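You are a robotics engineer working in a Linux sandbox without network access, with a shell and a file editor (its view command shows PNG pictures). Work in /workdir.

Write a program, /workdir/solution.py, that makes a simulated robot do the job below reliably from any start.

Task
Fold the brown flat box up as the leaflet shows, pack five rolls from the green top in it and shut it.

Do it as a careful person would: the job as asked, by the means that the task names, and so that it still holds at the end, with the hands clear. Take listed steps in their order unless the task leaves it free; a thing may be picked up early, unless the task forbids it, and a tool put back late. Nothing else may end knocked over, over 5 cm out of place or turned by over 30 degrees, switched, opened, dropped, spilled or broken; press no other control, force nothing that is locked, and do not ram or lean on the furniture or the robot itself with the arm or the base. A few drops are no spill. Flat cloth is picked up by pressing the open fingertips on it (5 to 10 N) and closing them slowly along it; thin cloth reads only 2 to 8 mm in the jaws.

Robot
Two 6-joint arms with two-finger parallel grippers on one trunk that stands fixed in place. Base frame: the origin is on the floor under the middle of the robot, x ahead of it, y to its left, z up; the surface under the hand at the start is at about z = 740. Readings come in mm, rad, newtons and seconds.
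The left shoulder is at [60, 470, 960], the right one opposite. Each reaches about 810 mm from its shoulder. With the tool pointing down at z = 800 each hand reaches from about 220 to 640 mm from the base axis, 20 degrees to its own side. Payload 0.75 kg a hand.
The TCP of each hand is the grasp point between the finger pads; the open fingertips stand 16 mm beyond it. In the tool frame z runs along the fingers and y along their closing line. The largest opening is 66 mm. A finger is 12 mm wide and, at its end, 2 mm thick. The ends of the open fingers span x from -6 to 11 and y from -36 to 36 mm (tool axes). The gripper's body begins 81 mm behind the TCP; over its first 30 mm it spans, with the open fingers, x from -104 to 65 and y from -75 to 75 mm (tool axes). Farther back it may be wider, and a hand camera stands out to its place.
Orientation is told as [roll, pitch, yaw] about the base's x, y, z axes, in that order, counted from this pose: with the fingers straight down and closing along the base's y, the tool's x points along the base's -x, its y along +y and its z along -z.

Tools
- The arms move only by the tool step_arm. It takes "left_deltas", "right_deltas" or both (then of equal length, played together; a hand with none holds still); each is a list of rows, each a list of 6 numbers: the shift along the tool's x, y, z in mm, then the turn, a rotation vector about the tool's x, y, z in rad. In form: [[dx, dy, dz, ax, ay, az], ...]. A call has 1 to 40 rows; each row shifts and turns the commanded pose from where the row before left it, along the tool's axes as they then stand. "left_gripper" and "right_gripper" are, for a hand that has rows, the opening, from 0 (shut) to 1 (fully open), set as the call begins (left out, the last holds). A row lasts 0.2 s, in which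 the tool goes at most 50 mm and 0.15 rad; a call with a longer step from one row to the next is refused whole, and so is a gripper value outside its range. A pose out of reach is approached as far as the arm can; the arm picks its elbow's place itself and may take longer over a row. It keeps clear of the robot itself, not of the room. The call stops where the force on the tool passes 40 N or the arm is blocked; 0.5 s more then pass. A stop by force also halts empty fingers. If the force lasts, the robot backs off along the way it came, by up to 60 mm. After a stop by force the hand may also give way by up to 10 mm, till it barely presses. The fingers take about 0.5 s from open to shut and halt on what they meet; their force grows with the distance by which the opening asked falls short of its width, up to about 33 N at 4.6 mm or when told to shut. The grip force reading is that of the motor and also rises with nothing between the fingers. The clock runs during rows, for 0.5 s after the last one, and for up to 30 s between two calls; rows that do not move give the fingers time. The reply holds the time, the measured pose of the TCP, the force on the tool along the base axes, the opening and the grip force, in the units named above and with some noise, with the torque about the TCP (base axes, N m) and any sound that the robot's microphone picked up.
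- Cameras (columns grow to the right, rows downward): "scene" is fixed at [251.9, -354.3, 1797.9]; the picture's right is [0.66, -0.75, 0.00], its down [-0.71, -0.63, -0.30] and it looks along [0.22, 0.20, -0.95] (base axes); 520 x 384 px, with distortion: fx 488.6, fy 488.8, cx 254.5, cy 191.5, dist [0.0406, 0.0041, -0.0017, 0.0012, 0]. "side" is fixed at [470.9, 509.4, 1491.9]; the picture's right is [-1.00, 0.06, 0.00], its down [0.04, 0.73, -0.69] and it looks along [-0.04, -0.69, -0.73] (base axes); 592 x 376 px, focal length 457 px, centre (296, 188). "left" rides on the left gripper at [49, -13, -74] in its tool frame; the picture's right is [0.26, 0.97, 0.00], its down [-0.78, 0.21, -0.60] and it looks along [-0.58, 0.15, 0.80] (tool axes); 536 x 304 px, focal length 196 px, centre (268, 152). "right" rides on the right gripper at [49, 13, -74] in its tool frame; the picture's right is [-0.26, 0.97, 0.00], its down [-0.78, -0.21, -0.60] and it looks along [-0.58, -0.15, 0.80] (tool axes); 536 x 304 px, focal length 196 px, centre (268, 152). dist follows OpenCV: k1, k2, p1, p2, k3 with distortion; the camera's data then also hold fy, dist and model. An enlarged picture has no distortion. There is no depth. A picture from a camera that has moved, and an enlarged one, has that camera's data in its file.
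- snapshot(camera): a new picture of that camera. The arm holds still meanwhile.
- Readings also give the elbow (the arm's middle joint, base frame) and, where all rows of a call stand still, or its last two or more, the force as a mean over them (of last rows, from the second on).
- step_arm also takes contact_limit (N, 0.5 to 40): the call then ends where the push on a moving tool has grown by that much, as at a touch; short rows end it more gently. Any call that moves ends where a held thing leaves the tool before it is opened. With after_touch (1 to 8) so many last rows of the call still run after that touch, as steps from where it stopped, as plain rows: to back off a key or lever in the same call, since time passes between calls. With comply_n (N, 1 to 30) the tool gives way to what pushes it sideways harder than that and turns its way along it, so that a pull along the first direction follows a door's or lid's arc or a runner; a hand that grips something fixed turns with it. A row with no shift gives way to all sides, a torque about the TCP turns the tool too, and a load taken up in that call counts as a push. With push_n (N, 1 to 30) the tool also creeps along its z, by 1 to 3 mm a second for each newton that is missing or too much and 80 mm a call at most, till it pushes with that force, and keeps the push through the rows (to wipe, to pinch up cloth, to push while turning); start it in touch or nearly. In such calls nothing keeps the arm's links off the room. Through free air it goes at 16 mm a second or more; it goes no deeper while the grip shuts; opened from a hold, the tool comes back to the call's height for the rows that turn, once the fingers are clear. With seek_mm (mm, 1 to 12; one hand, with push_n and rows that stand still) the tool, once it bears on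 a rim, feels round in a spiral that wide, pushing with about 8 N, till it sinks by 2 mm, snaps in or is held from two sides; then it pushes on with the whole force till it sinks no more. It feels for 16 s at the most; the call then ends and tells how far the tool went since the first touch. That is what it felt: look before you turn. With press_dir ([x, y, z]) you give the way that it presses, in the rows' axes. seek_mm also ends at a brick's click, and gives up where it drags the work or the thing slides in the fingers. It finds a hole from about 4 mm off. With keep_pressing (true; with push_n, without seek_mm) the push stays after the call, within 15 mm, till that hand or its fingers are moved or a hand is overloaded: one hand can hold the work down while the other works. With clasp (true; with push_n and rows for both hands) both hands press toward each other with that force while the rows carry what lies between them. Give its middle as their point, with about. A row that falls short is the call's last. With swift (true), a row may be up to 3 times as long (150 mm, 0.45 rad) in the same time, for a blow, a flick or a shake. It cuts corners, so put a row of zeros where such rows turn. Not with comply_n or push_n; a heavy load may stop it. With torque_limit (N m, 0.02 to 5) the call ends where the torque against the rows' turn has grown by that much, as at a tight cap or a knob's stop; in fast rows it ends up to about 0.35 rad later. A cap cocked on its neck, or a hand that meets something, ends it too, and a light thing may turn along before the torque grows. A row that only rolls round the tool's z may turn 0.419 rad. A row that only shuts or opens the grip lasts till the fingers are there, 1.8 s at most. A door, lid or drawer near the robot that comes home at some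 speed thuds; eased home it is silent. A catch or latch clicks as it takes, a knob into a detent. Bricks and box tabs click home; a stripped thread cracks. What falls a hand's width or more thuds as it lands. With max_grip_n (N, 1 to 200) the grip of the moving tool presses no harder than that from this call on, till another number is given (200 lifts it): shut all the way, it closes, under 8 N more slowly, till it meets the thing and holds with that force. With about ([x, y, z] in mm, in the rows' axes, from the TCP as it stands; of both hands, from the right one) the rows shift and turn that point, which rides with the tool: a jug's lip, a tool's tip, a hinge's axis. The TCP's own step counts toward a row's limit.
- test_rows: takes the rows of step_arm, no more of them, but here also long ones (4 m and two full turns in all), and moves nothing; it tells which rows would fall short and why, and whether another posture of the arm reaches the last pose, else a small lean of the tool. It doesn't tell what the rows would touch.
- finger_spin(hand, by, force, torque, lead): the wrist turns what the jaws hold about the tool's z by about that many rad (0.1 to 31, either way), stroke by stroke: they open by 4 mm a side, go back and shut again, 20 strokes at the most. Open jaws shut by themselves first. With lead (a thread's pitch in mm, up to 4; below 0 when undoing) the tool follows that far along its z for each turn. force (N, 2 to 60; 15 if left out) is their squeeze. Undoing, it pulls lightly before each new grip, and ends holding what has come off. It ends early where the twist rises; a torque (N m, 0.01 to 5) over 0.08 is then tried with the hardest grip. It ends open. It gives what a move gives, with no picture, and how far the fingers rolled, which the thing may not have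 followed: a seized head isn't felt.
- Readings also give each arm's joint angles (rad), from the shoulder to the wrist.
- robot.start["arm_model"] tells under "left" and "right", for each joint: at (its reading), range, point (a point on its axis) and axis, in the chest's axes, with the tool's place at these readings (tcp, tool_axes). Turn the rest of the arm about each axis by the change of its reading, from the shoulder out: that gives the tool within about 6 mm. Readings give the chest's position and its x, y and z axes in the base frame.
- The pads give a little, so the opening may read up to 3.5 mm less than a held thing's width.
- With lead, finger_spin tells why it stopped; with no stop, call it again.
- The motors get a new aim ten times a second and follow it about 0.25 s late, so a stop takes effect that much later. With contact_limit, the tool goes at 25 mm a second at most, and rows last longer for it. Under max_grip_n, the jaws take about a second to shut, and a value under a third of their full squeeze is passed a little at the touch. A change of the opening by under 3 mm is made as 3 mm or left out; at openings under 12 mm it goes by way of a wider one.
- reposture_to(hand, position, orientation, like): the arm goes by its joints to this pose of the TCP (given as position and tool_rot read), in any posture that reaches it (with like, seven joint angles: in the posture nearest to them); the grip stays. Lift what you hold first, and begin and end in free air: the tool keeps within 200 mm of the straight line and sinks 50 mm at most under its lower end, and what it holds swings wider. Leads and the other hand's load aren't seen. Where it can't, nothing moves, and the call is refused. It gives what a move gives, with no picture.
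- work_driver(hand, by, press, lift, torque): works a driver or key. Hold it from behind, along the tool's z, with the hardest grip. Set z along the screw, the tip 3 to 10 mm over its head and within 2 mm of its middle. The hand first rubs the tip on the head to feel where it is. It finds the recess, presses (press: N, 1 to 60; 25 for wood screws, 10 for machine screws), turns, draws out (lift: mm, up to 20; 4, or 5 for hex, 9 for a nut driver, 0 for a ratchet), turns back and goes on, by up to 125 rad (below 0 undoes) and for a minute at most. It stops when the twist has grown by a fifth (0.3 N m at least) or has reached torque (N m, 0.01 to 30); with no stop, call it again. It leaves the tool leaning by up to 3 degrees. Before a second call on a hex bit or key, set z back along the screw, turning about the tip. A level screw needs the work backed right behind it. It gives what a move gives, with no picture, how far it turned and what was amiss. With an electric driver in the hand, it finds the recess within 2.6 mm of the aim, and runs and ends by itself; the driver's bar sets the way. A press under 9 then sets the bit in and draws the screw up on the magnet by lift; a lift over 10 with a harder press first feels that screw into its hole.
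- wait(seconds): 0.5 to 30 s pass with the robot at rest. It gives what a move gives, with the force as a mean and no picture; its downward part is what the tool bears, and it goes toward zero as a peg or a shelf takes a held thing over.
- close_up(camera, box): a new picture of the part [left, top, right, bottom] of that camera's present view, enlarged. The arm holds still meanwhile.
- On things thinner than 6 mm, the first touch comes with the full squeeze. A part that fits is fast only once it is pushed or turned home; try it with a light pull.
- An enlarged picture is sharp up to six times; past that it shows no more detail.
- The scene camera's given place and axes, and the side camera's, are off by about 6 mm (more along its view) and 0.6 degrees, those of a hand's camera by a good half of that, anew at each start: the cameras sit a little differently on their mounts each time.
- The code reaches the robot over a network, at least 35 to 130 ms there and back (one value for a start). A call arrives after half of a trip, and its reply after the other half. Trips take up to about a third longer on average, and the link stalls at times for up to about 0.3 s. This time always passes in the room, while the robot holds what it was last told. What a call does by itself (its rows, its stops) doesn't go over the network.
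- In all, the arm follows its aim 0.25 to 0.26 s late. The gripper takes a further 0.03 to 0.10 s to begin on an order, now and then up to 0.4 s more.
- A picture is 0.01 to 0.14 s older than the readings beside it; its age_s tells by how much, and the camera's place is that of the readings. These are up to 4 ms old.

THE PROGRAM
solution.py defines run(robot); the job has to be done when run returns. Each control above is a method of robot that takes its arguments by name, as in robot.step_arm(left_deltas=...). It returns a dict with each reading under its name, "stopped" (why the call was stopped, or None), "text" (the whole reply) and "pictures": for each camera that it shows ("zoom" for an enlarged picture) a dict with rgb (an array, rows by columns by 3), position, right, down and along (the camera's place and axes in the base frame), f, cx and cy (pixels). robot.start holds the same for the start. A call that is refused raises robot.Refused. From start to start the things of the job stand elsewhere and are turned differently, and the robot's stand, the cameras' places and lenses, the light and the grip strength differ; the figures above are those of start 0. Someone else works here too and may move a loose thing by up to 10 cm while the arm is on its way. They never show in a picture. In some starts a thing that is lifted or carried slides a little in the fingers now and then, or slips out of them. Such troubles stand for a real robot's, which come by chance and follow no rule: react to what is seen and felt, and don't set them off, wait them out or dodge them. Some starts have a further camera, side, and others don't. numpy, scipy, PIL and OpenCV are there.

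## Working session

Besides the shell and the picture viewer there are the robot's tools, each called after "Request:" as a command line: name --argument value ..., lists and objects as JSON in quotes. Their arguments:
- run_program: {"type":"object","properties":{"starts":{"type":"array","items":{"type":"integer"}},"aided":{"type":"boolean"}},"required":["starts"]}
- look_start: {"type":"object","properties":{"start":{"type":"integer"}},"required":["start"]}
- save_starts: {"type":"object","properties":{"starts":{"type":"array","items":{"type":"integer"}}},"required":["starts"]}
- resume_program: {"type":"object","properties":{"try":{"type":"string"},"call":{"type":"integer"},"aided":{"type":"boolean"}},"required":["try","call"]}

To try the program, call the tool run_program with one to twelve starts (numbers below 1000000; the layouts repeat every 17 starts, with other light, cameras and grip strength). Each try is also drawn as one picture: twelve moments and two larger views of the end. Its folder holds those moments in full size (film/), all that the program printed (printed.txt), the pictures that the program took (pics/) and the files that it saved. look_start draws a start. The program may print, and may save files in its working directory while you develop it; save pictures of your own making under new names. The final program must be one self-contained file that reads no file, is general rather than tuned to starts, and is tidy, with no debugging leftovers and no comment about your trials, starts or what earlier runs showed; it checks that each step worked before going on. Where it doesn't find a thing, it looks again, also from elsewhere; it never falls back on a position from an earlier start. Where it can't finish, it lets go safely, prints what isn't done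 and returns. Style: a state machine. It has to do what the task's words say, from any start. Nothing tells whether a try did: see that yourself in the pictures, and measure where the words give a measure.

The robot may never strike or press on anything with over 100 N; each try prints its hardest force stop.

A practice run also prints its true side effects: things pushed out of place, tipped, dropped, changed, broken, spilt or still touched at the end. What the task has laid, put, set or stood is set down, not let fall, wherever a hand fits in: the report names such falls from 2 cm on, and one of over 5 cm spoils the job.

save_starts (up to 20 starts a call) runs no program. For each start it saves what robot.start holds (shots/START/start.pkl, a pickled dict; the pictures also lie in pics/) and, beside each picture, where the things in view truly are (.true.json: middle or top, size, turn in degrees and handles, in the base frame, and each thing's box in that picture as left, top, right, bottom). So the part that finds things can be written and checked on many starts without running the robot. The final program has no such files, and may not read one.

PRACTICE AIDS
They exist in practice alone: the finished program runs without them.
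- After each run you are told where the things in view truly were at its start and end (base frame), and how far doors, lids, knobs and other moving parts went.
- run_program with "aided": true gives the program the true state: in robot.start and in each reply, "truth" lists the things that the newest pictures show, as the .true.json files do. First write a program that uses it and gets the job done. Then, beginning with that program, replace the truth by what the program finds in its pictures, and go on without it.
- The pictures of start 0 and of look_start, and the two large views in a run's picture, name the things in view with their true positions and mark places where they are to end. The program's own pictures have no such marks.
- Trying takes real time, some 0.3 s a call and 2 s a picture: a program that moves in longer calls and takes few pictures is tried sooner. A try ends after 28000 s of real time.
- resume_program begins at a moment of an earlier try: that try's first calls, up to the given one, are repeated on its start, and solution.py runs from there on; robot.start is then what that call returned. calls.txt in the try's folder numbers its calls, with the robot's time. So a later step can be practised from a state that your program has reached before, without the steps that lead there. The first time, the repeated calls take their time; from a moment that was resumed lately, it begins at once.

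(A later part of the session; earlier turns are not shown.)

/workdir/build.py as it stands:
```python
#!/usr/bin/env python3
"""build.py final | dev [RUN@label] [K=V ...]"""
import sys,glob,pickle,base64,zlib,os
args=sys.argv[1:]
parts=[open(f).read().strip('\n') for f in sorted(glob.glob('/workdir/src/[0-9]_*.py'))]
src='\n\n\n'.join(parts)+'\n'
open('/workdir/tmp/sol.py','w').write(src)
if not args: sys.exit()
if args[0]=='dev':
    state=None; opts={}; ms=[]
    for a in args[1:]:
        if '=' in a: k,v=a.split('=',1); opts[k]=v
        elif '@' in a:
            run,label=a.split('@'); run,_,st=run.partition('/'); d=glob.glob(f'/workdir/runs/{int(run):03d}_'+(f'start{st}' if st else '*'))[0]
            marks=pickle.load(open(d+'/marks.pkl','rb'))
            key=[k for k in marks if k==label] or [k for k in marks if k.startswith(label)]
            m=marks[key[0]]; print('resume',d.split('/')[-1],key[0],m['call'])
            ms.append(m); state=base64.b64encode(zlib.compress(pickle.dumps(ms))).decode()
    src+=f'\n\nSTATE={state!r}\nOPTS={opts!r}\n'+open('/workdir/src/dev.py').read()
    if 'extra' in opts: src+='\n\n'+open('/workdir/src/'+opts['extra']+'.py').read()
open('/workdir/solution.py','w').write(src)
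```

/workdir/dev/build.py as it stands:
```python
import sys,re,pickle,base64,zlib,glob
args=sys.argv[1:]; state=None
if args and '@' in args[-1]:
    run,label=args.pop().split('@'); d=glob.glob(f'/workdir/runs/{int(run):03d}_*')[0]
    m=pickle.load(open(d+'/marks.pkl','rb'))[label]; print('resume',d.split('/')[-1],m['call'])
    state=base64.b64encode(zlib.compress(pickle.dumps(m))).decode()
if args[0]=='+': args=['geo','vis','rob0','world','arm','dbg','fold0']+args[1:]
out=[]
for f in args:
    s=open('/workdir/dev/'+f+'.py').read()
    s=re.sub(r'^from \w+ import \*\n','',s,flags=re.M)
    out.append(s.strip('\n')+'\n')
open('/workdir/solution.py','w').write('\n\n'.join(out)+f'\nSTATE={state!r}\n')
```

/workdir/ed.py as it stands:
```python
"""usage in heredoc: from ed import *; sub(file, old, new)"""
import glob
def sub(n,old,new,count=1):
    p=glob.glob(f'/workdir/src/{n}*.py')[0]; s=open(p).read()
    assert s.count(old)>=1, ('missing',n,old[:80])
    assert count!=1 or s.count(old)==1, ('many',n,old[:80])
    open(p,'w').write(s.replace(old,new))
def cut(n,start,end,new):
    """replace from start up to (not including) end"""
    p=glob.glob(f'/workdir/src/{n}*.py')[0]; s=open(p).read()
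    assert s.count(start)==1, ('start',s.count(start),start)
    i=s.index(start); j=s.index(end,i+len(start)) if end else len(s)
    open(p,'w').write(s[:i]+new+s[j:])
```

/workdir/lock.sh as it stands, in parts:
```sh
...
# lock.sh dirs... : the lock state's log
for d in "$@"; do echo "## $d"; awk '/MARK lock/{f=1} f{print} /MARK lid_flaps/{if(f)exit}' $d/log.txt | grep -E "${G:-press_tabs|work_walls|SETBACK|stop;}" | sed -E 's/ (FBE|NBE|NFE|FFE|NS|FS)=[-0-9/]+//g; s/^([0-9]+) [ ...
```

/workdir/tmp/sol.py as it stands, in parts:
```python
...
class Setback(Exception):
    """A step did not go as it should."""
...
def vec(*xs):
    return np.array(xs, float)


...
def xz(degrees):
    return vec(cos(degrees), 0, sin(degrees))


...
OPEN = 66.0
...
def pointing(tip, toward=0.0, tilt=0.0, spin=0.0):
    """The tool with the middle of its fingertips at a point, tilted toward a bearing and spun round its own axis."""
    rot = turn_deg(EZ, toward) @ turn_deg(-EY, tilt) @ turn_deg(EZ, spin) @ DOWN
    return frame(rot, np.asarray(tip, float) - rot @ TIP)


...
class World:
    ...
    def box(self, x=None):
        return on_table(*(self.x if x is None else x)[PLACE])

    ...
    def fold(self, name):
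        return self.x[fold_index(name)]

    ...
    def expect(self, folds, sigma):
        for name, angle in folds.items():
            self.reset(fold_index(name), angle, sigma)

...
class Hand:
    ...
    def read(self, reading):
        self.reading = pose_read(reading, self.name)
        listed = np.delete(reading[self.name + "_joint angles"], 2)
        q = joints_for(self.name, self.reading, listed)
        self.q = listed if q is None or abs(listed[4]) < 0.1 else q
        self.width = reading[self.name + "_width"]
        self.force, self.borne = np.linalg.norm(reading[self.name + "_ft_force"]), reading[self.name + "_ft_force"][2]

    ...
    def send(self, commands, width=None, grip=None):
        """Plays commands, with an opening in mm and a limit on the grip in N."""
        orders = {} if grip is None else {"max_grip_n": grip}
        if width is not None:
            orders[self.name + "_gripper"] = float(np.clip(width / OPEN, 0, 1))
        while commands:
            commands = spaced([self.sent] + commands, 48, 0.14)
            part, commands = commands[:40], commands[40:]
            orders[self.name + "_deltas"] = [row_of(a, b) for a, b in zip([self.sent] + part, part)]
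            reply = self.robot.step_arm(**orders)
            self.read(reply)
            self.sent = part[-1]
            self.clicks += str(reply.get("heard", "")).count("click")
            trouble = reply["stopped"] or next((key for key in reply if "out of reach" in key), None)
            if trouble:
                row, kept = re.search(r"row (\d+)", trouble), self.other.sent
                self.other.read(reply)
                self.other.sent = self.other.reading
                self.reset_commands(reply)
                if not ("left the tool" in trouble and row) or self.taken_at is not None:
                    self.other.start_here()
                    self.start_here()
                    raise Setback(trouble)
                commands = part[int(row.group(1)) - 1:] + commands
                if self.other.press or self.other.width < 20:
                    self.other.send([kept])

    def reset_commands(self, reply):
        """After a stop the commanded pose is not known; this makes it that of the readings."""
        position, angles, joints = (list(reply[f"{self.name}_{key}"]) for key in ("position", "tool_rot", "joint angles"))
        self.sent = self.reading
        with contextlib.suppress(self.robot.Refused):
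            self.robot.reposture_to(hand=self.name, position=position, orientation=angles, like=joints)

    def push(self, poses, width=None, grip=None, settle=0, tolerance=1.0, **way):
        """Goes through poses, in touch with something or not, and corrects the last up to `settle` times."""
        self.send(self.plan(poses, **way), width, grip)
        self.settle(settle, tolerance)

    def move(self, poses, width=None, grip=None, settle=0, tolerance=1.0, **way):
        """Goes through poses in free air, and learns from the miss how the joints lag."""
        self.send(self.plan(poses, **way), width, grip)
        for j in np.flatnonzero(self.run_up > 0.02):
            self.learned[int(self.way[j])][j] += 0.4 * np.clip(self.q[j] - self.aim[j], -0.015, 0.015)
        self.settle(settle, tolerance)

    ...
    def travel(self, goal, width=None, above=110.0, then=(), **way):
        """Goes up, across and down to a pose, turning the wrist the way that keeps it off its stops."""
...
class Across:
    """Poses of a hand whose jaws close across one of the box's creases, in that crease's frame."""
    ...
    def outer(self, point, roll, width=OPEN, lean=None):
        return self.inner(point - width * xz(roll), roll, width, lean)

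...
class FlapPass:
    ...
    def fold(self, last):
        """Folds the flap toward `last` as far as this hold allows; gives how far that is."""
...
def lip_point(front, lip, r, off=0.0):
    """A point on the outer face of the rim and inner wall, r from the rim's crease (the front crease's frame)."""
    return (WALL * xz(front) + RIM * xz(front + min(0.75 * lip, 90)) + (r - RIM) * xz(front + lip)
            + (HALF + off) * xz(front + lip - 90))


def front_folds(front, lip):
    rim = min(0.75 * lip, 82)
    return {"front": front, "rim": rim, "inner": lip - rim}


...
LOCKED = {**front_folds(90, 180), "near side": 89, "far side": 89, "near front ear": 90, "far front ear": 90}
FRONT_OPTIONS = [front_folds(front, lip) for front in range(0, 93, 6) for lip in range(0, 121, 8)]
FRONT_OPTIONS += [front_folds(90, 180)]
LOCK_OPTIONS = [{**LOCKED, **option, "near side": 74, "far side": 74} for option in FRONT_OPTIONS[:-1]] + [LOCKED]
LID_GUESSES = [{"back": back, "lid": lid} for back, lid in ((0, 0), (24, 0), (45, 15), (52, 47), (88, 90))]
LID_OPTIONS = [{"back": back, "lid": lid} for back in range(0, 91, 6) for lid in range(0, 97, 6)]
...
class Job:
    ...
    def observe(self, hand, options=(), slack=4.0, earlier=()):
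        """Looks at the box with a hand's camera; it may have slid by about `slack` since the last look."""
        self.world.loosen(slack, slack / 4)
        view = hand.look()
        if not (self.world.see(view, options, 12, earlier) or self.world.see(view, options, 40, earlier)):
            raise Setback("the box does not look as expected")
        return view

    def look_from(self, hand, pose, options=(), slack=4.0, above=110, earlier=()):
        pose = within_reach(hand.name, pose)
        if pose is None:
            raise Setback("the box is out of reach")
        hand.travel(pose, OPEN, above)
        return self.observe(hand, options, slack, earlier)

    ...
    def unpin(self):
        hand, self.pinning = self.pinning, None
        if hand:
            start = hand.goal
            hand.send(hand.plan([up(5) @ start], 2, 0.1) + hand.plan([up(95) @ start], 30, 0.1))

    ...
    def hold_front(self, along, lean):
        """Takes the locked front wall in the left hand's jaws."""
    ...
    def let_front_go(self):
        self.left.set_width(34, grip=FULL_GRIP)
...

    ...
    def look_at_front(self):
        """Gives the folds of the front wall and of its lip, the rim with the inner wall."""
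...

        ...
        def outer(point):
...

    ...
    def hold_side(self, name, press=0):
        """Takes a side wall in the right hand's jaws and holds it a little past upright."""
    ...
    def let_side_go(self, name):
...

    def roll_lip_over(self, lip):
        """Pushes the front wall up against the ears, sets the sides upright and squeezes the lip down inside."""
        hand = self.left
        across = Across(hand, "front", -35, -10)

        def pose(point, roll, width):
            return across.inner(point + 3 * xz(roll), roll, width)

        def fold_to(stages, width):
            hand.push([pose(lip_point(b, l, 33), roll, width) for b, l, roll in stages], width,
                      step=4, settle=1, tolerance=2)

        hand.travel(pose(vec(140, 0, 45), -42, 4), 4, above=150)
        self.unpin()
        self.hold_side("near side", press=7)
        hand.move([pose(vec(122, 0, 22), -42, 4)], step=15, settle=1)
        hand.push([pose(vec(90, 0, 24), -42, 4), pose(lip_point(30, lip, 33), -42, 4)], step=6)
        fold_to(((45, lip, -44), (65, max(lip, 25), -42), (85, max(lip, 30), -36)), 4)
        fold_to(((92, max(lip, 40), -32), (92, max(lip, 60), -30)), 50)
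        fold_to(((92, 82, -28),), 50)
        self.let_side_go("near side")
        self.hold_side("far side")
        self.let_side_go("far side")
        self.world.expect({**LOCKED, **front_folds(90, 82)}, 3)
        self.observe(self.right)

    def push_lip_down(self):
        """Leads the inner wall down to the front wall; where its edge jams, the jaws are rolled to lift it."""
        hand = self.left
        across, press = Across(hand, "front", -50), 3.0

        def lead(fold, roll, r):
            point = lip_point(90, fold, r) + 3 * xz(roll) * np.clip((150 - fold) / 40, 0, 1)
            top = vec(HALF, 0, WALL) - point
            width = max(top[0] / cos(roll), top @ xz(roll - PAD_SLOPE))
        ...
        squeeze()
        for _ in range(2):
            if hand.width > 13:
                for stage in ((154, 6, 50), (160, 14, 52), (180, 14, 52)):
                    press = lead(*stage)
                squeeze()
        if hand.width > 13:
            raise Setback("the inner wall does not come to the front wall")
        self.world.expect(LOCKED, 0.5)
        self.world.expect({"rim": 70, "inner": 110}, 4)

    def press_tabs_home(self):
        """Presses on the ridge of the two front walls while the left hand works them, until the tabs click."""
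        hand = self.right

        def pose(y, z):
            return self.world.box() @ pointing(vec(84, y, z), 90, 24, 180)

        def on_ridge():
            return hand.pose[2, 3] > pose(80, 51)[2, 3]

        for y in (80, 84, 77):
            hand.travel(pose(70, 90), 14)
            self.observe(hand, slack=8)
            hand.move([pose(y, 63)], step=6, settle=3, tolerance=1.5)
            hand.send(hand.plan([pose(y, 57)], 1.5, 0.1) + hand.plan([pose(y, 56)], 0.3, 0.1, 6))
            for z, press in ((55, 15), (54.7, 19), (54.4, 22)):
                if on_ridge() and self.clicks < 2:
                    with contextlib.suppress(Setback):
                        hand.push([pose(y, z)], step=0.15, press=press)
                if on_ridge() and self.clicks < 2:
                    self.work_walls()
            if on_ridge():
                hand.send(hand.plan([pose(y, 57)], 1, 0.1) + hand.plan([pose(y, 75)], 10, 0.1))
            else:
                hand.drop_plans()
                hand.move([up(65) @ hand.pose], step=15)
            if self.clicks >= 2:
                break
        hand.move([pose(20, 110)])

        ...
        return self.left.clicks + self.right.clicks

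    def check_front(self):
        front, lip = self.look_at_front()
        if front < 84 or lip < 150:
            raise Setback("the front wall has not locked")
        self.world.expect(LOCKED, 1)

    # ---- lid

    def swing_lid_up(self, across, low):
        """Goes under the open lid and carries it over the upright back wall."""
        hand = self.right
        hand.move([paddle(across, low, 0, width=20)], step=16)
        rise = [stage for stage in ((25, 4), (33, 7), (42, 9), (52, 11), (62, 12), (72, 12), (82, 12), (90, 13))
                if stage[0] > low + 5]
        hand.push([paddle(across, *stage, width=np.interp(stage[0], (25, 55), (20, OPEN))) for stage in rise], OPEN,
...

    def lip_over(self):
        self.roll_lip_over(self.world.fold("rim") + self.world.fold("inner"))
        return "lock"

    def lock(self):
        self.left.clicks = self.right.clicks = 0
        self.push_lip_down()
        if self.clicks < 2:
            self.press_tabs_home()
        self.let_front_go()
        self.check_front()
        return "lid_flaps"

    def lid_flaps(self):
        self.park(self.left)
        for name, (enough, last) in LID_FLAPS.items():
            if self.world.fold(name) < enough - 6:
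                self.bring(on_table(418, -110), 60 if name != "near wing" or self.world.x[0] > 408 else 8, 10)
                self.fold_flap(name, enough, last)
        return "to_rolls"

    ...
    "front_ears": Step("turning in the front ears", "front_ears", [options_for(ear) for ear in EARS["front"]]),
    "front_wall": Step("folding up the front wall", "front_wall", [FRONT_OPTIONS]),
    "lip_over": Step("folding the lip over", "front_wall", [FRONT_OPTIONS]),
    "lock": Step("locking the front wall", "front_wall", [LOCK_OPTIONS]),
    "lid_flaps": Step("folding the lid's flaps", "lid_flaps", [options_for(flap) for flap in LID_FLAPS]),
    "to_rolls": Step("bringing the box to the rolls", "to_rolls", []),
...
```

```bash
cd /workdir; cat lk.py | head -40; python3 lk.py 100/1:484; cat src/2_vision.py | sed -n 1,260p
```

```text
"""offline access to recorded looks"""
import sys,glob,pickle,os
sys.path.insert(0,'/workdir/tmp')
from sol import *
np.set_printoptions(linewidth=200,suppress=True,precision=1)
def looks(pattern):
    for f in sorted(glob.glob(f'/workdir/runs/{pattern}/looks.pkl')):
        with open(f,'rb') as h:
            while True:
                try: d=pickle.load(h)
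                except EOFError: break
                d['run']=f.split('/')[-2]; yield d
def view_of(d):
    p=dict(d['picture']); p['rgb']=np.ascontiguousarray(cv2.imdecode(p['rgb'],1)[:,:,::-1])
    v=View(d['name'],p); v.joints,v.mount,v.rgb=d['joints'],d['mount'],p['rgb']
    w=World(); w.x,w.cov=d['x'].copy(),d['cov'].copy(); v.pose=w.camera(v)
    if 'hidden' in d: v.hidden=np.unpackbits(d['hidden'])[:v.hidden.size].reshape(v.hidden.shape)
    elif d['name']!='scene': v.hide(v.pose@inverse(v.mount),{'pin':50,'bring':40}.get(d['where'].split(':')[0],66))
    return v,w
def draw(v,w,gain=1.3,scale=1.5,colour=(0,0,255)):
    im=cv2.resize(np.clip(v.rgb[:,:,::-1]*gain,0,255).astype(np.uint8),None,fx=scale,fy=scale,interpolation=cv2.INTER_CUBIC)
    if w is not None:
        im[cv2.resize(v.hidden,im.shape[1::-1])>0,0]=150
        fr=panel_frames(w.folds()); B=w.box_in(v)
        for n in PANELS:
            for p in edges_in_view(v,n,B@fr[n])[1]: cv2.circle(im,tuple(int(c) for c in (p+0.5)*scale),1,colour,-1)
    return im
def sheet(ims,cols=2,name='/workdir/tmp/m.png'):
    h,w=ims[0].shape[:2]; ims=[cv2.resize(i,(w,h)) for i in ims]
    while len(ims)%cols: ims.append(np.zeros_like(ims[0]))
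    cv2.imwrite(name,np.vstack([np.hstack(ims[i:i+cols]) for i in range(0,len(ims),cols)]))
if __name__=='__main__':
    ims=[]
    for a in sys.argv[1:]:
        run,ns=a.split(':')
        for d in looks(run.replace('/','_start')):
            if str(d['n']) in ns.split(','):
                v,w=view_of(d); w.x=d['after']; im=draw(v,None if os.environ.get('RAW') else w,float(os.environ.get('GAIN',1.3)),1.3); cv2.putText(im,f"{d['run']} {d['n']}",(5,15),0,0.5,(0,255,255)); ims.append(im)
    sheet(ims,2 if len(ims)>1 else 1)
# -------------------------------------------------------------------------------------------------------- pictures

def ramp(values, low, high):
    return np.clip((values - low) / (high - low), 0, 1)


class View:
    """One picture with its camera. Its layer `card` is 1 on brown card, -1 on the green top and 0 elsewhere."""

    def __init__(self, name, picture):
        self.name = name
        right, down = unit(picture["right"]), np.asarray(picture["down"], float)
        down = unit(down - right * (down @ right))
        self.given = frame(np.column_stack([right, down, np.cross(right, down)]), picture["position"])
        self.pose, self.joints, self.box = self.given, None, None
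        self.f = vec(picture["f"], picture.get("fy", picture["f"]))
        self.centre = vec(picture["cx"], picture["cy"]) - 0.5
        self.dist = np.asarray(picture.get("dist", np.zeros(5)), float)
        self.size = picture["rgb"].shape[1::-1]
        smooth = cv2.GaussianBlur(picture["rgb"].astype(np.float32), (0, 0), 0.8) + 4.0
        self.light = np.ascontiguousarray(smooth[..., 1])
        self.white = np.log(np.minimum(smooth[..., 0], smooth[..., 2]))
        red, blue = np.log(smooth[..., 0] / self.light), np.log(smooth[..., 2] / self.light)
        self.tone = red - blue
        self.card = (ramp(red, 0.03, 0.09) * ramp(-blue, 0.11, 0.18) - ramp(-red, 0.08, 0.15)) * ramp(self.light, 14, 26)
        self.shade = np.log(self.light + 15)
        self.hidden = np.zeros(self.size[::-1], np.uint8)

    def hide(self, tool, width):
        """Leaves a gripper's fingers out of what is taken for the box."""
        for side in (1, -1):
            rails = np.stack([finger_section(side, width, back) for back in (-2, 100)], 1)
            corners = np.vstack([clipped(rail) for rail in apply(inverse(self.pose) @ tool, rails)])
            if len(corners) >= 3:
                fill_hull(self.hidden, self.pixels(corners))

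    def pixels(self, points):
        """Pixel places of points given in the camera's frame."""
        xy = points[..., :2] / np.maximum(points[..., 2:], 1.0)
        if self.dist.any():
            k1, k2, p1, p2, k3 = self.dist[:5]
            r2 = np.minimum((xy ** 2).sum(-1), 1.0)
            x, y = xy[..., 0], xy[..., 1]
            g = 1 + r2 * (k1 + r2 * (k2 + r2 * k3))
            xy = np.stack([x * g + 2 * p1 * x * y + p2 * (r2 + 2 * x * x),
                           y * g + p1 * (r2 + 2 * y * y) + 2 * p2 * x * y], -1)
        return xy * self.f + self.centre

    def project(self, points):
        return self.pixels(apply(inverse(self.pose), points))

    def inside(self, pixels, margin=1.0):
        return ((pixels > margin) & (pixels < vec(*self.size) - 1 - margin)).all(-1)

    def shows(self, pixels, margin=1.0):
        return self.inside(pixels, margin) & (self.sample(self.hidden, pixels) == 0)

    @staticmethod
    def sample(layer, pixels):
        p = np.clip(pixels, -9, 9999).astype(np.float32)
        rows = p.reshape(len(p), -1, 2)
        values = cv2.remap(layer, rows[..., 0], rows[..., 1], cv2.INTER_LINEAR, borderMode=cv2.BORDER_REPLICATE)
        return values.reshape(p.shape[:-1])

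    def from_above(self, layer, grid):
        """A layer's values at a grid of points, and which of them are in the picture."""
        at = self.project(grid)
        return self.sample(layer, at), self.inside(at) & (apply(inverse(self.pose), grid)[..., 2] > 0)


def finger_section(side, width, back):
    """The corners of a finger, with some room round it, so far behind its tip (tool frame)."""
    return np.array([(x, side * (width / 2 + y), TIP[2] - back)
                     for x in (-3 - 0.35 * back, 8 + 0.22 * back) for y in (-1 + 0.05 * back, 4 + 0.46 * back)])


def level_grid(low, high, cell, z):
    x, y = np.meshgrid(np.arange(low[0], high[0], cell), np.arange(low[1], high[1], cell), indexing="ij")
    return np.dstack([x, y, np.full(x.shape, z)])


def on_panel(name, points):
    """Which points of a panel's plane lie within its outline."""
    corners = np.array(PANELS[name][3], float)
    sides, to = np.roll(corners, -1, 0) - corners, points[:, None, :2] - corners
    return (sides[:, 0] * to[..., 1] > sides[:, 1] * to[..., 0]).all(1)


def make_edges(name, spacing=4.0):
    """Points along a panel's edges, the edge's direction there, and whether it is cut rather than creased."""
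    corners = np.array(PANELS[name][3], float)
    points, ways = [], []
    for a, b in zip(corners, np.roll(corners, -1, 0)):
        count = int(np.linalg.norm(b - a) / spacing)
        for i in range(count):
            point = a + (b - a) * (i + 0.5) / count
            on_tab = name == "inner" and point[1] > 190 and 38 < abs(point[0]) < 78
            if not on_tab:
                points.append([*point, 0.0])
                ways.append([*unit(b - a), 0.0])
    points, ways = np.array(points), np.array(ways)
    return points, ways, ~np.any([on_panel(other, points + 2 * np.cross(ways, EZ)) for other in PANELS], 0)


EDGES = {name: make_edges(name) for name in PANELS}


def clipped(polygon, nearest=8.0):
    """The part of a polygon that lies before the camera."""
    if polygon[:, 2].min() >= nearest:
        return polygon
    out = []
    for a, b in zip(polygon, np.roll(polygon, -1, 0)):
        if a[2] >= nearest:
            out.append(a)
        if (a[2] >= nearest) != (b[2] >= nearest):
            out.append(a + (b - a) * (nearest - a[2]) / (b[2] - a[2]))
    return np.array(out).reshape(-1, 3)


def fill_hull(mask, pixels):
    cv2.fillConvexPoly(mask, cv2.convexHull((np.clip(pixels, -8000, 8000) * 8).astype(np.int32)), 1, shift=3)


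def box_mask(view, box_in_camera, frames, panels=PANELS):
    mask = np.zeros(view.size[::-1], np.uint8)
    for name in panels:
        faces = np.split(apply(box_in_camera @ frames[name], CORNERS[name]), 2)
        corners = np.vstack([clipped(face) for face in faces])
        if len(corners) >= 3:
            fill_hull(mask, view.pixels(corners))
    return mask


def edges_in_view(view, name, panel_in_camera):
    """A panel's edge points in the picture: on the panel, their pixels, normals there, and pixels for a mm."""
    points, ways, _ = EDGES[name]
    placed = apply(panel_in_camera, points)
    at = view.pixels(placed)
    keep = (placed[:, 2] > 25) & view.shows(at, 3)
    along = (view.pixels(apply(panel_in_camera, points + ways)) - at)[keep]
    normals = along[:, ::-1] * (1, -1) / np.maximum(np.linalg.norm(along, axis=1), 1e-6)[:, None]
    return points[keep], at[keep], normals, view.f[0] / placed[keep, 2]


def card_edges(view, at, normals, halves):
    """How far along each normal, within so many pixels, brown card gives way to green or grey; nan where it doesn't."""
    index, rows = np.arange(49), np.arange(len(at))
    steps = np.outer(halves, np.linspace(-1, 1, 49))
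    lines = at[:, None] + normals[:, None] * steps[..., None]
    tone, card, light = (view.sample(layer, lines) for layer in (view.tone, view.card, view.light))
    seen = view.shows(lines, 0)
    ahead = index + 2 * np.clip(np.round(62 / halves), 1, 14).astype(int)[:, None]
    beyond = rows[:, None], np.minimum(ahead, 48)
    ground = ((card < -0.3) | ((np.abs(tone) < 0.15) & (light > 60))) & seen
    drop = tone - tone[beyond]
    good = (drop > 0.3) & (card > 0.5) & seen & ground[beyond] & (ahead <= 48)
    j = np.argmax(np.where(good, drop - 0.1 * np.abs(index + ahead - 48) / 24, -9), 1)
    part = np.clip((tone - tone[beyond][rows, j, None]) / np.maximum(drop[rows, j, None], 0.3), 0, 1)
    part = part * ((index >= j[:, None]) & (index <= ahead[rows, j, None]))
    return np.where(good[rows, j], steps[rows, j] + (part.sum(1) - 0.5) * halves / 24, np.nan)


class Outline:
    """The points where the card is seen to end against the green top, near the model's outline."""

    def __init__(self, view, box_in_camera, frames, reach, panels):
        self.view, self.groups = view, []
        mask = box_mask(view, box_in_camera, frames)
        for name in panels:
            placed = box_in_camera @ frames[name]
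            points, middle, normals, scales = edges_in_view(view, name, placed)
            for normal in (normals, -normals) if len(points) else ():
                rise = ((view.pixels(apply(placed, points + EZ)) - middle) * normal).sum(1)
                edge = points + np.outer(np.sign(rise), EZ) * CARD / 2
                at = view.pixels(apply(placed, edge))
                beyond = at[:, None] + normal[:, None] * (1.5 + np.outer(scales, [0.5, 2.0, 4.0]))[..., None]
                free = view.sample(mask, beyond).max(1) == 0
                if free.any():
                    offsets = card_edges(view, at, normal, np.maximum(reach * scales, 2.0) + 3.0)
                    found = free & np.isfinite(offsets)
                    if found.any():
                        self.groups.append((name, edge[found], (at + normal * offsets[:, None])[found],
                                            (normal / np.maximum(scales, 1.5)[:, None])[found]))
        self.count = sum(len(group[1]) for group in self.groups)

    def misfit(self, box_in_camera, frames):
        return np.concatenate([((self.view.pixels(apply(box_in_camera @ frames[name], points)) - at) * normals).sum(1)
                               for name, points, at, normals in self.groups])


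def outline_clash(view, box_in_camera, frames):
    """The share of the model's outline at which the picture shows green within it or card outside it."""
    mask = box_mask(view, box_in_camera, frames)
    agree = clash = 0
    for name in PANELS:
        _, at, normals, scales = edges_in_view(view, name, box_in_camera @ frames[name])
        if len(at):
            step = normals * (2 + 4 * scales)[:, None]
            probes = np.stack([at + step, at - step], 1)
            within = view.sample(mask, probes) > 0
            seen = view.sample(view.card, probes) * np.where(within, 1, -1)
            seen = seen[(within[:, 0] != within[:, 1]) & view.shows(probes).all(1)]
            agree += (seen > 0.5).all(1).sum()
            clash += (seen < -0.5).any(1).sum()
    return (clash + 2) / (agree + clash + 2)


def edge_support(view, box_in_camera, frames, panels=PANELS, play=1.0):
    """How much of these panels' edges the picture shows within `play` mm of the model's, and how much it lacks."""
    placed = {name: box_in_camera @ frames[name] for name in PANELS}
    points = np.vstack([apply(placed[name], EDGES[name][0]) for name in panels])
    ways = np.vstack([EDGES[name][1] @ placed[name][:3, :3].T for name in panels])
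    cut = np.concatenate([EDGES[name][2] for name in panels])
    at = view.pixels(points)
    visible = (points[:, 2] > 25) & view.shows(at, 3)
    for name in PANELS:
        into = inverse(placed[name])
        eye, local = into[:3, 3], apply(into, points)
        behind = local[:, 2] * np.sign(eye[2]) < -1.0
        through = eye + (local - eye) * (eye[2] / np.where(behind, eye[2] - local[:, 2], 1))[:, None]
        visible &= ~(behind & on_panel(name, through))
    if not visible.any():
        return np.zeros(2)
    along = (view.pixels(points + ways) - at)[visible]
    length = np.maximum(np.linalg.norm(along, axis=1), 1e-6)
    normals = along[:, ::-1] * (1, -1) / length[:, None]
    halves = (HALF + play) * view.f[0] / points[visible, 2] + 0.5
    lines = at[visible, None] + normals[:, None] * np.outer(halves, np.linspace(-1, 1, 9))[..., None]
    (shade, tone, card), (shade2, tone2, card2) = (
        [view.sample(layer, lines + k * normals[:, None]) for layer in (view.shade, view.tone, view.card)]
        for k in (-1.2, 1.2))
    step = np.maximum(ramp(np.abs(shade - shade2), 0.06, 0.16), ramp(np.abs(tone - tone2), 0.12, 0.3))
    found = (step * (np.maximum(card, card2) > 0.4) * (np.minimum(shade, shade2) > 3.75)).max(1)
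    known = cut[visible] & (np.abs(card) > 0.4).all(1) & (np.abs(card2) > 0.4).all(1)
    _, cell = np.unique(at[visible] // 8 @ (1, 1000), return_inverse=True)
    crowding = np.maximum(np.bincount(cell, np.minimum(length, 2.5))[cell] / 2.5, 1)
    return np.array([found, known * (1 - found)]) @ (np.minimum(length, 1) / crowding)


def likeness(view, box_in_camera, frames, panels=PANELS, play=1.0):
    """A score for the edges that the model shares with the picture, and for the card rather than green it covers."""
    covered = view.card[box_mask(view, box_in_camera, frames) > view.hidden].sum()
    scale = view.f[0] / (view.given[2, 3] - TABLE_Z)
    return edge_support(view, box_in_camera, frames, panels, play) @ (1, -0.7) + covered / scale ** 2 / 80


def likely_folds(sights, folds, options, count=4):
    """The few options for some folds, unlike each other, whose edges the pictures show best."""
    moving = carried_by(options[0])
    scores = [sum(likeness(*sight, panel_frames({**folds, **option}), moving, 2.0) for sight in sights)
              for option in options]
    chosen = []
    for index in np.argsort(scores)[::-1]:
        option = options[index]
        if len(chosen) < count and all(max(abs(option[name] - other[name]) for name in option) > 8 for other in chosen):
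            chosen.append(option)
    return chosen
```

```bash
cd /workdir; python3 lk.py 100/1:484 098/1:484; python3 - <<'E'
import cv2
im=cv2.imread('/workdir/tmp/m.png'); print(im.shape)
E
```

```text
(790, 1394, 3)
```

View /workdir/tmp/m.png

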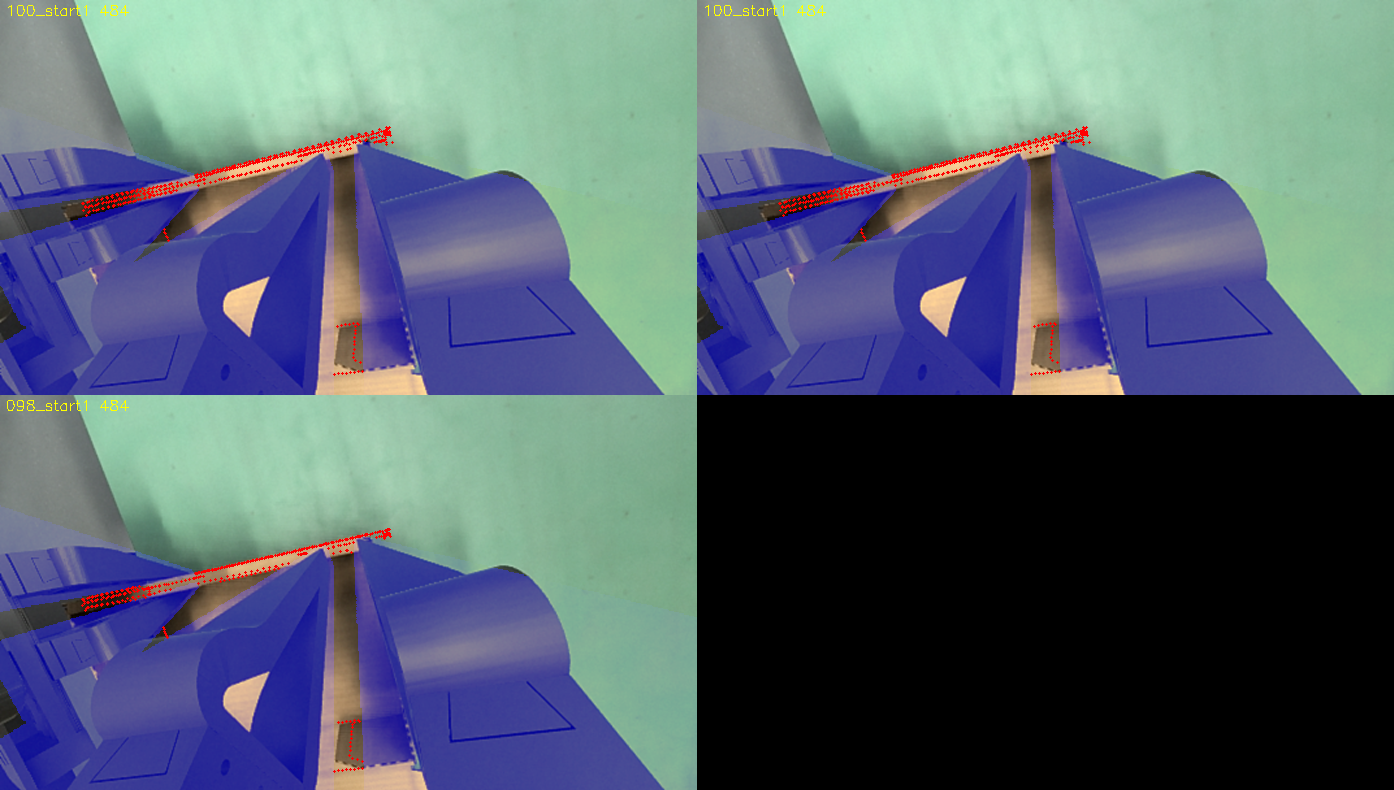

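```bash
cd /workdir; awk '/SETBACK lock/{f=1} f{print}' runs/098_start14/log.txt | grep -vE "stop;|park" | sed -E 's/ (FBE|NBE)=[-0-9/]+//g; s/^([0-9]+) [0-9]+s /\1 /; s/:[0-9]{4}//; s/\[stopped.*//; s/ clash [0-9.]+ [0-9.]+s//; s/ tip .* \| / /' | cut -c1-135 | awk '/SEE|SETBACK|MARK/{if(p)print p; p=""; print; next}{p=$0}' | head -50
```

```text
!!! SETBACK lock stopped in row 4 (right hand): the force on the tool passed its limit at 40 N (the readings are from after the stop); 
471 let_go R6 FFE=90 FS=88 front=90 inner=108 NFE=90 NS=88 rim=70 box 379 -86 -1 
474 SEE scene locate ok box 377 -91 -1.3 err [-2.  -5.3 -0.3] 
475 SEE scene recover ok box 377 -91 -1.3 err [-1.9 -5.4 -0.3] 
=== MARK front_wall.475 real 405
481 look_at_front L20 FS=88 front=90 inner=108 NFE=90 NS=88 rim=70 box 379 -86 -1 
482 SEE left look_at_front ok box 378 -90 -1.3 err [-1.3 -4.2 -0.3] front=90/90 rim=82/70 inner=98/108
=== MARK lip_over.482 real 413
508 let_side_go R3 FFE=89 FS=79 front=51 inner=56 NFE=87 NS=74 rim=44 box 498 -115 -2 
509 SEE right roll_lip_over FAIL box 378 -90 -1.3 err [-120.3   24.8    0.7] front=90/51 rim=62/44 inner=20/56 FS=89/79 NS=89/74 NFE=90
509 SEE right roll_lip_over FAIL box 378 -90 -1.3 err [-120.3   24.8    0.7] front=90/51 rim=62/44 inner=20/56 FS=89/79 NS=89/74 NFE=90
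!!! SETBACK lip_over the box does not look as expected observe <- roll_lip_over:1506 <- lip_over:1764
513 let_go R6 FS=79 front=51 inner=56 NFE=87 NS=74 rim=44 box 498 -115 -2 
516 SEE scene locate FAIL box 500 -120 -4.3 err [ 2.  -5.  -2.3] 
517 SEE scene recover ok box 494 -122 -2.3 err [-4.2 -6.6 -0.3] 
=== MARK front_wall.517 real 441
518 bring R14 FFE=89 front=51 inner=56 NFE=87 NS=74 rim=44 box 498 -115 -2 
519 SEE right bring ok box 483 -122 -2.8 err [-14.9  -7.4  -0.8] rim=57/44 inner=36/56 NS=89/74
525 bring R3 FFE=89 front=51 inner=56 NFE=87 NS=74 rim=44 box 399 -77 -1 
526 SEE right bring FAIL box 395 -85 0.0 err [-4. -8.  1.] rim=57/44 inner=36/56 NS=89/74
526 SEE right bring FAIL box 395 -85 0.0 err [-4. -8.  1.] rim=57/44 inner=36/56 NS=89/74
!!! SETBACK front_wall the box does not look as expected observe <- bring:1367 <- front_wall:1754
528 let_go R6 FFE=89 front=51 inner=56 NFE=87 NS=74 rim=44 box 399 -77 -1 
530 SEE scene locate ok box 396 -83 -0.6 err [-3.  -6.4  0.4] 
531 SEE scene recover ok box 397 -83 -0.7 err [-2.5 -6.5  0.3] 
=== MARK front_wall.531 real 452
538 look_at_front L19 FS=79 front=51 inner=56 NFE=87 rim=44 box 399 -77 -1 
539 SEE left look_at_front ok box 398 -81 -0.8 err [-0.8 -4.   0.2] front=52/51 rim=64/44 inner=31/56
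=== MARK lip_over.539 real 460
565 let_side_go R3 back=-2 FFE=88 FS=91 front=46 inner=61 NFE=88 NS=91 rim=61 box 404 -81 0 UP 743 1 
566 SEE right roll_lip_over ok box 401 -89 -0.4 err [-2.7 -7.7 -0.4] front=90/46 inner=20/61 FS=88/91 NS=85/91
=== MARK lock.566 real 483
574 squeeze L1 FFE=87 FS=91 front=44 inner=66 NFE=87 NS=91 rim=57 box 400 -95 1 UP 744 2 
!!! SETBACK lock stopped in row 1 (left hand): the force on the tool passed its limit at 40 N (the readings are from after the stop); t
579 let_go R5 FFE=85 FS=79 front=40 inner=62 NFE=84 NS=79 rim=52 box 399 -95 1 
582 SEE scene locate FAIL box 400 -100 -0.4 err [ 1.  -5.  -1.4] 
583 SEE scene recover ok box 397 -101 0.4 err [-1.9 -6.2 -0.6] 
=== MARK front_wall.583 real 497
590 look_at_front L18 FS=79 front=40 inner=62 NFE=84 rim=52 box 399 -96 1 
591 SEE left look_at_front ok box 397 -99 0.6 err [-1.8 -3.  -0.4] front=43/40 rim=81/52 inner=29/62 NFE=90/84
=== MARK lip_over.591 real 504
603 fold_to L1 FFE=128 FS=86 front=90 inner=41 NFE=90 NS=92 rim=55 box 411 -111 -3 
!!! SETBACK lip_over stopped in row 1 (left hand): the force on the tool passed its limit at 40 N (the readings are from after the stop
```

```bash
cd /workdir; python3 - <<'E'
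from ed import *
cut(6,'''FRONT_OPTIONS = [front_folds''','''LID_GUESSES''','''OPEN_FRONTS = [front_folds(front, lip) for front in range(0, 93, 6) for lip in range(0, 73, 8)]
OPEN_FRONTS += [{"front": front, "rim": rim, "inner": inner}
                for front in range(30, 93, 6) for rim in (36, 50) for inner in (44, 56, 68)]
FRONT_OPTIONS = OPEN_FRONTS + [front_folds(90, 180)]
LOCK_OPTIONS = [{**LOCKED, **option, "near side": 76, "far side": 76} for option in OPEN_FRONTS] + [LOCKED]
''')
cut(6,'''    def roll_lip_over(self, lip):''','''    def push_lip_down''','''    def roll_lip_over(self):
        """Pushes the front wall up against the ears, turns its lip inward and sets the sides upright."""
        hand = self.left
        across, folds = Across(hand, "front", -35, -10), {name: self.world.fold(name) for name in ("rim", "inner")}
        lip = sum(folds.values())

        def pose(point, roll, width):
            return across.inner(point + 3 * xz(roll), roll, width)

        def fold_to(stages, width):
            hand.push([pose(lip_point(b, l, 33), roll, width) for b, l, roll in stages], width,
                      step=4, settle=1, tolerance=2)

        hand.travel(pose(vec(140, 0, 45), -42, 4), 4, above=150)
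        self.unpin()
        self.hold_side("near side", press=7)
        if lip < 60:
            hand.move([pose(vec(122, 0, 22), -42, 4)], step=15, settle=1)
            hand.push([pose(vec(90, 0, 24), -42, 4), pose(lip_point(30, lip, 33), -42, 4)], step=6)
            fold_to(((45, lip, -44), (65, max(lip, 25), -42), (85, max(lip, 30), -36)), 4)
            fold_to(((92, max(lip, 40), -32), (92, 60, -30)), 50)
            fold_to(((92, 82, -28),), 50)
            folds = front_folds(90, 82)
        else:
            hand.move([across.outer(vec(140, 0, 40), -42), across.outer(vec(70, 0, 24), -42)], OPEN, step=15, settle=1)
            hand.push([across.outer(vec(1, 0, 28), -42)], step=4, settle=1)
            hand.push([across.outer(vec(1, 0, 36), -28, 46)], 46, step=4)
        self.let_side_go("near side")
        self.hold_side("far side")
        self.let_side_go("far side")
        self.world.expect({**LOCKED, **folds, "front": 90}, 3)
        self.observe(self.right)

''')
sub(6,'''        self.world.expect(LOCKED, 0.5)
        self.world.expect({"rim": 70, "inner": 110}, 4)

''','''
''')
sub(6,'''        for y in (80, 84, 77):
            hand.travel(pose(70, 90), 14)
            self.observe(hand, slack=8)
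            hand.move([pose(y, 63)], step=6, settle=3, tolerance=1.5)
''','''        self.world.expect(LOCKED, 0.5)
        self.world.expect({"rim": 70, "inner": 110}, 4)
        for y in (80, 84, 77):
            self.look_from(hand, pose(66, 100), slack=8)
            hand.move([pose(y, 63)], 14, step=6, settle=3, tolerance=1.5)
''')
sub(6,'''            front, lip = self.look_at_front()
            if front > 26:
                return "lip_over"
''','''            front, lip = self.look_at_front()
            if lip > 150:
                self.unpin()
                self.right.travel(self.world.box() @ pointing(vec(0, -200, 110), 90, 20))
                self.hold_front(-50, -22)
                return "lock"
            if front > 26:
                return "lip_over"
''')
cut(6,'''    def lip_over(self):''','''    def lid_flaps(self):''','''    def lip_over(self):
        self.roll_lip_over()
        self.push_lip_down()
        return "lock"

    def lock(self):
        if self.clicks < 2:
            self.press_tabs_home()
        self.let_front_go()
        front, lip = self.look_at_front()
        if front < 84 or lip < 150 or self.clicks < 2:
            raise Setback("the front wall has not locked")
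        self.world.expect(LOCKED, 1)
        return "lid_flaps"

''')
cut(6,'''    def check_front(self):''','''    # ---- lid''','')
sub(6,'''"front_wall", [FRONT_OPTIONS]),
    "lock"''','''"front_wall", [LOCK_OPTIONS]),
    "lock"''')
sub(4,'''        self.width = reading[self.name + "_width"]
''','''        self.width = reading[self.name + "_width"]
''')
sub(4,'''            self.robot.reposture_to(hand=self.name, position=position, orientation=angles, like=joints)
''','''            self.listen(self.robot.reposture_to(hand=self.name, position=position, orientation=angles, like=joints))

    def listen(self, reply):
        self.clicks += str(reply.get("heard", "")).count("click")
''')
sub(4,'''            self.clicks += str(reply.get("heard", "")).count("click")
            trouble''','''            self.listen(reply)
            trouble''')
E
grep -h "MARK front_wall" runs/098_start14/log.txt; ./build.py; python3 mock.py 1 2>&1 | tail -3; ./build.py dev 098/14@front_wall.475 098/14@front_wall.531 truth=0 stop=lid_flaps setbacks=2
```

```text
=== MARK front_wall.405 real 344
=== MARK front_wall.475 real 405
=== MARK front_wall.517 real 441
=== MARK front_wall.531 real 452
=== MARK front_wall.583 real 497

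1 calls 354; 
set_down:1690 joint jump 0.77 in 1
resume 098_start14 front_wall.475 475
resume 098_start14 front_wall.531 531
```

Request:
resume_program --try "098_start14" --call 531 --aided true

```text
start 14: the program ran to its end; ended at 964 s after 85 calls; force stops 2, the hardest at 40 N; side effects: none; picture: runs/101_start14/film.png
truly, at the start (base frame, mm): brown flat box middle [433.0, -153.0, 741.0], turned 178.0 degrees; roll middle [395.0, 122.0, 750.0], turned -10.0 degrees; brown flat box inside top [433.0, -155.0, 743.0], turned 178.0 degrees; roll middle [313.0, 135.0, 750.0], turned -79.0 degrees; roll middle [551.0, 142.0, 750.0], turned 119.0 degrees; roll middle [476.0, 227.0, 750.0], turned 94.0 degrees; roll middle [361.0, 245.0, 750.0], turned -70.0 degrees; brown flat box right front ear middle [305.0, -40.0, 741.0], turned to -0.0 degrees (shut 90.0, open 0.0); brown flat box front wall middle [438.0, -45.0, 741.0], turned to -0.0 degrees (shut 90.0, open 0.0); brown flat box right side middle [300.0, -148.0, 741.0], turned to 0.0 degrees (shut 90.0, open 0.0); brown flat box wall top middle [439.0, -15.0, 741.0], turned to -0.0 degrees (shut 90.0, open 0.0); brown flat box inner wall middle [440.0, 14.0, 741.0], turned to -0.0 degrees (shut 90.0, open 0.0); brown flat box right back ear middle [296.0, -255.0, 741.0], turned to 0.0 degrees (shut 90.0, open 0.0); brown flat box back wall middle [429.0, -261.0, 741.0], turned to -0.0 degrees (shut 90.0, open 0.0); brown flat box left front ear middle [570.0, -51.0, 741.0], turned to -0.0 degrees (shut 90.0, open 0.0); brown flat box left side middle [566.0, -158.0, 741.0], turned to 0.0 degrees (shut 90.0, open 0.0)
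truly, at the end (base frame, mm): brown flat box middle [391.0, -90.0, 742.0], turned 179.0 degrees; roll middle [280.0, 213.0, 750.0], turned 104.0 degrees; brown flat box inside top [391.0, -92.0, 743.0], turned 179.0 degrees; roll middle [409.0, 201.0, 750.0], turned -58.0 degrees; roll middle [537.0, 214.0, 750.0], turned 8.0 degrees; roll middle [476.0, 227.0, 750.0], turned 94.0 degrees; roll middle [361.0, 245.0, 750.0], turned -70.0 degrees; brown flat box left side middle [498.0, -92.0, 768.0], turned to 88.8 degrees (shut 90.0, open 0.0); brown flat box wall top middle [392.0, -12.0, 795.0], turned to 81.7 degrees (shut 90.0, open 0.0); brown flat box left front ear middle [470.0, -13.0, 769.0], turned to 89.6 degrees (shut 90.0, open 0.0); brown flat box right front ear middle [314.0, -11.0, 769.0], turned to 89.6 degrees (shut 90.0, open 0.0); brown flat box front wall middle [392.0, -9.0, 768.0], turned to 89.5 degrees (shut 90.0, open 0.0); brown flat box left back ear middle [467.0, -171.0, 769.0], turned to 88.2 degrees (shut 90.0, open 0.0); brown flat box inner wall middle [392.0, -16.0, 769.0], turned to 97.4 degrees (shut 90.0, open 0.0); brown flat box right side middle [284.0, -89.0, 768.0], turned to 88.8 degrees (shut 90.0, open 0.0); brown flat box back wall middle [389.0, -199.0, 742.0], turned to -0.1 degrees (shut 90.0, open 0.0)
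truly, parts that move: brown flat box right front ear turns from 90 (shut) to 0 (open) degrees: -0 at the start, -0 to 90.6 on the way, 89.6 at the end; brown flat box front wall turns from 90 (shut) to 0 (open) degrees: -0 at the start, -0 to 90.6 on the way, 89.5 at the end; brown flat box right side turns from 90 (shut) to 0 (open) degrees: 0 at the start, 0 to 92 on the way, 88.8 at the end; brown flat box wall top turns from 90 (shut) to 0 (open) degrees: -0 at the start, -0 to 98.5 on the way, 81.7 at the end; brown flat box inner wall turns from 90 (shut) to 0 (open) degrees: -0 at the start, -0 to 114.1 on the way, 97.4 at the end; brown flat box right back ear turns from 90 (shut) to 0 (open) degrees: 0 at the start, 0 to 88.2 on the way, 86.7 at the end; brown flat box back wall turns from 90 (shut) to 0 (open) degrees: -0 at the start, -1.3 to 11.4 on the way, -0.1 at the end; brown flat box left front ear turns from 90 (shut) to 0 (open) degrees: -0 at the start, -0 to 119.3 on the way, 89.6 at the end
```

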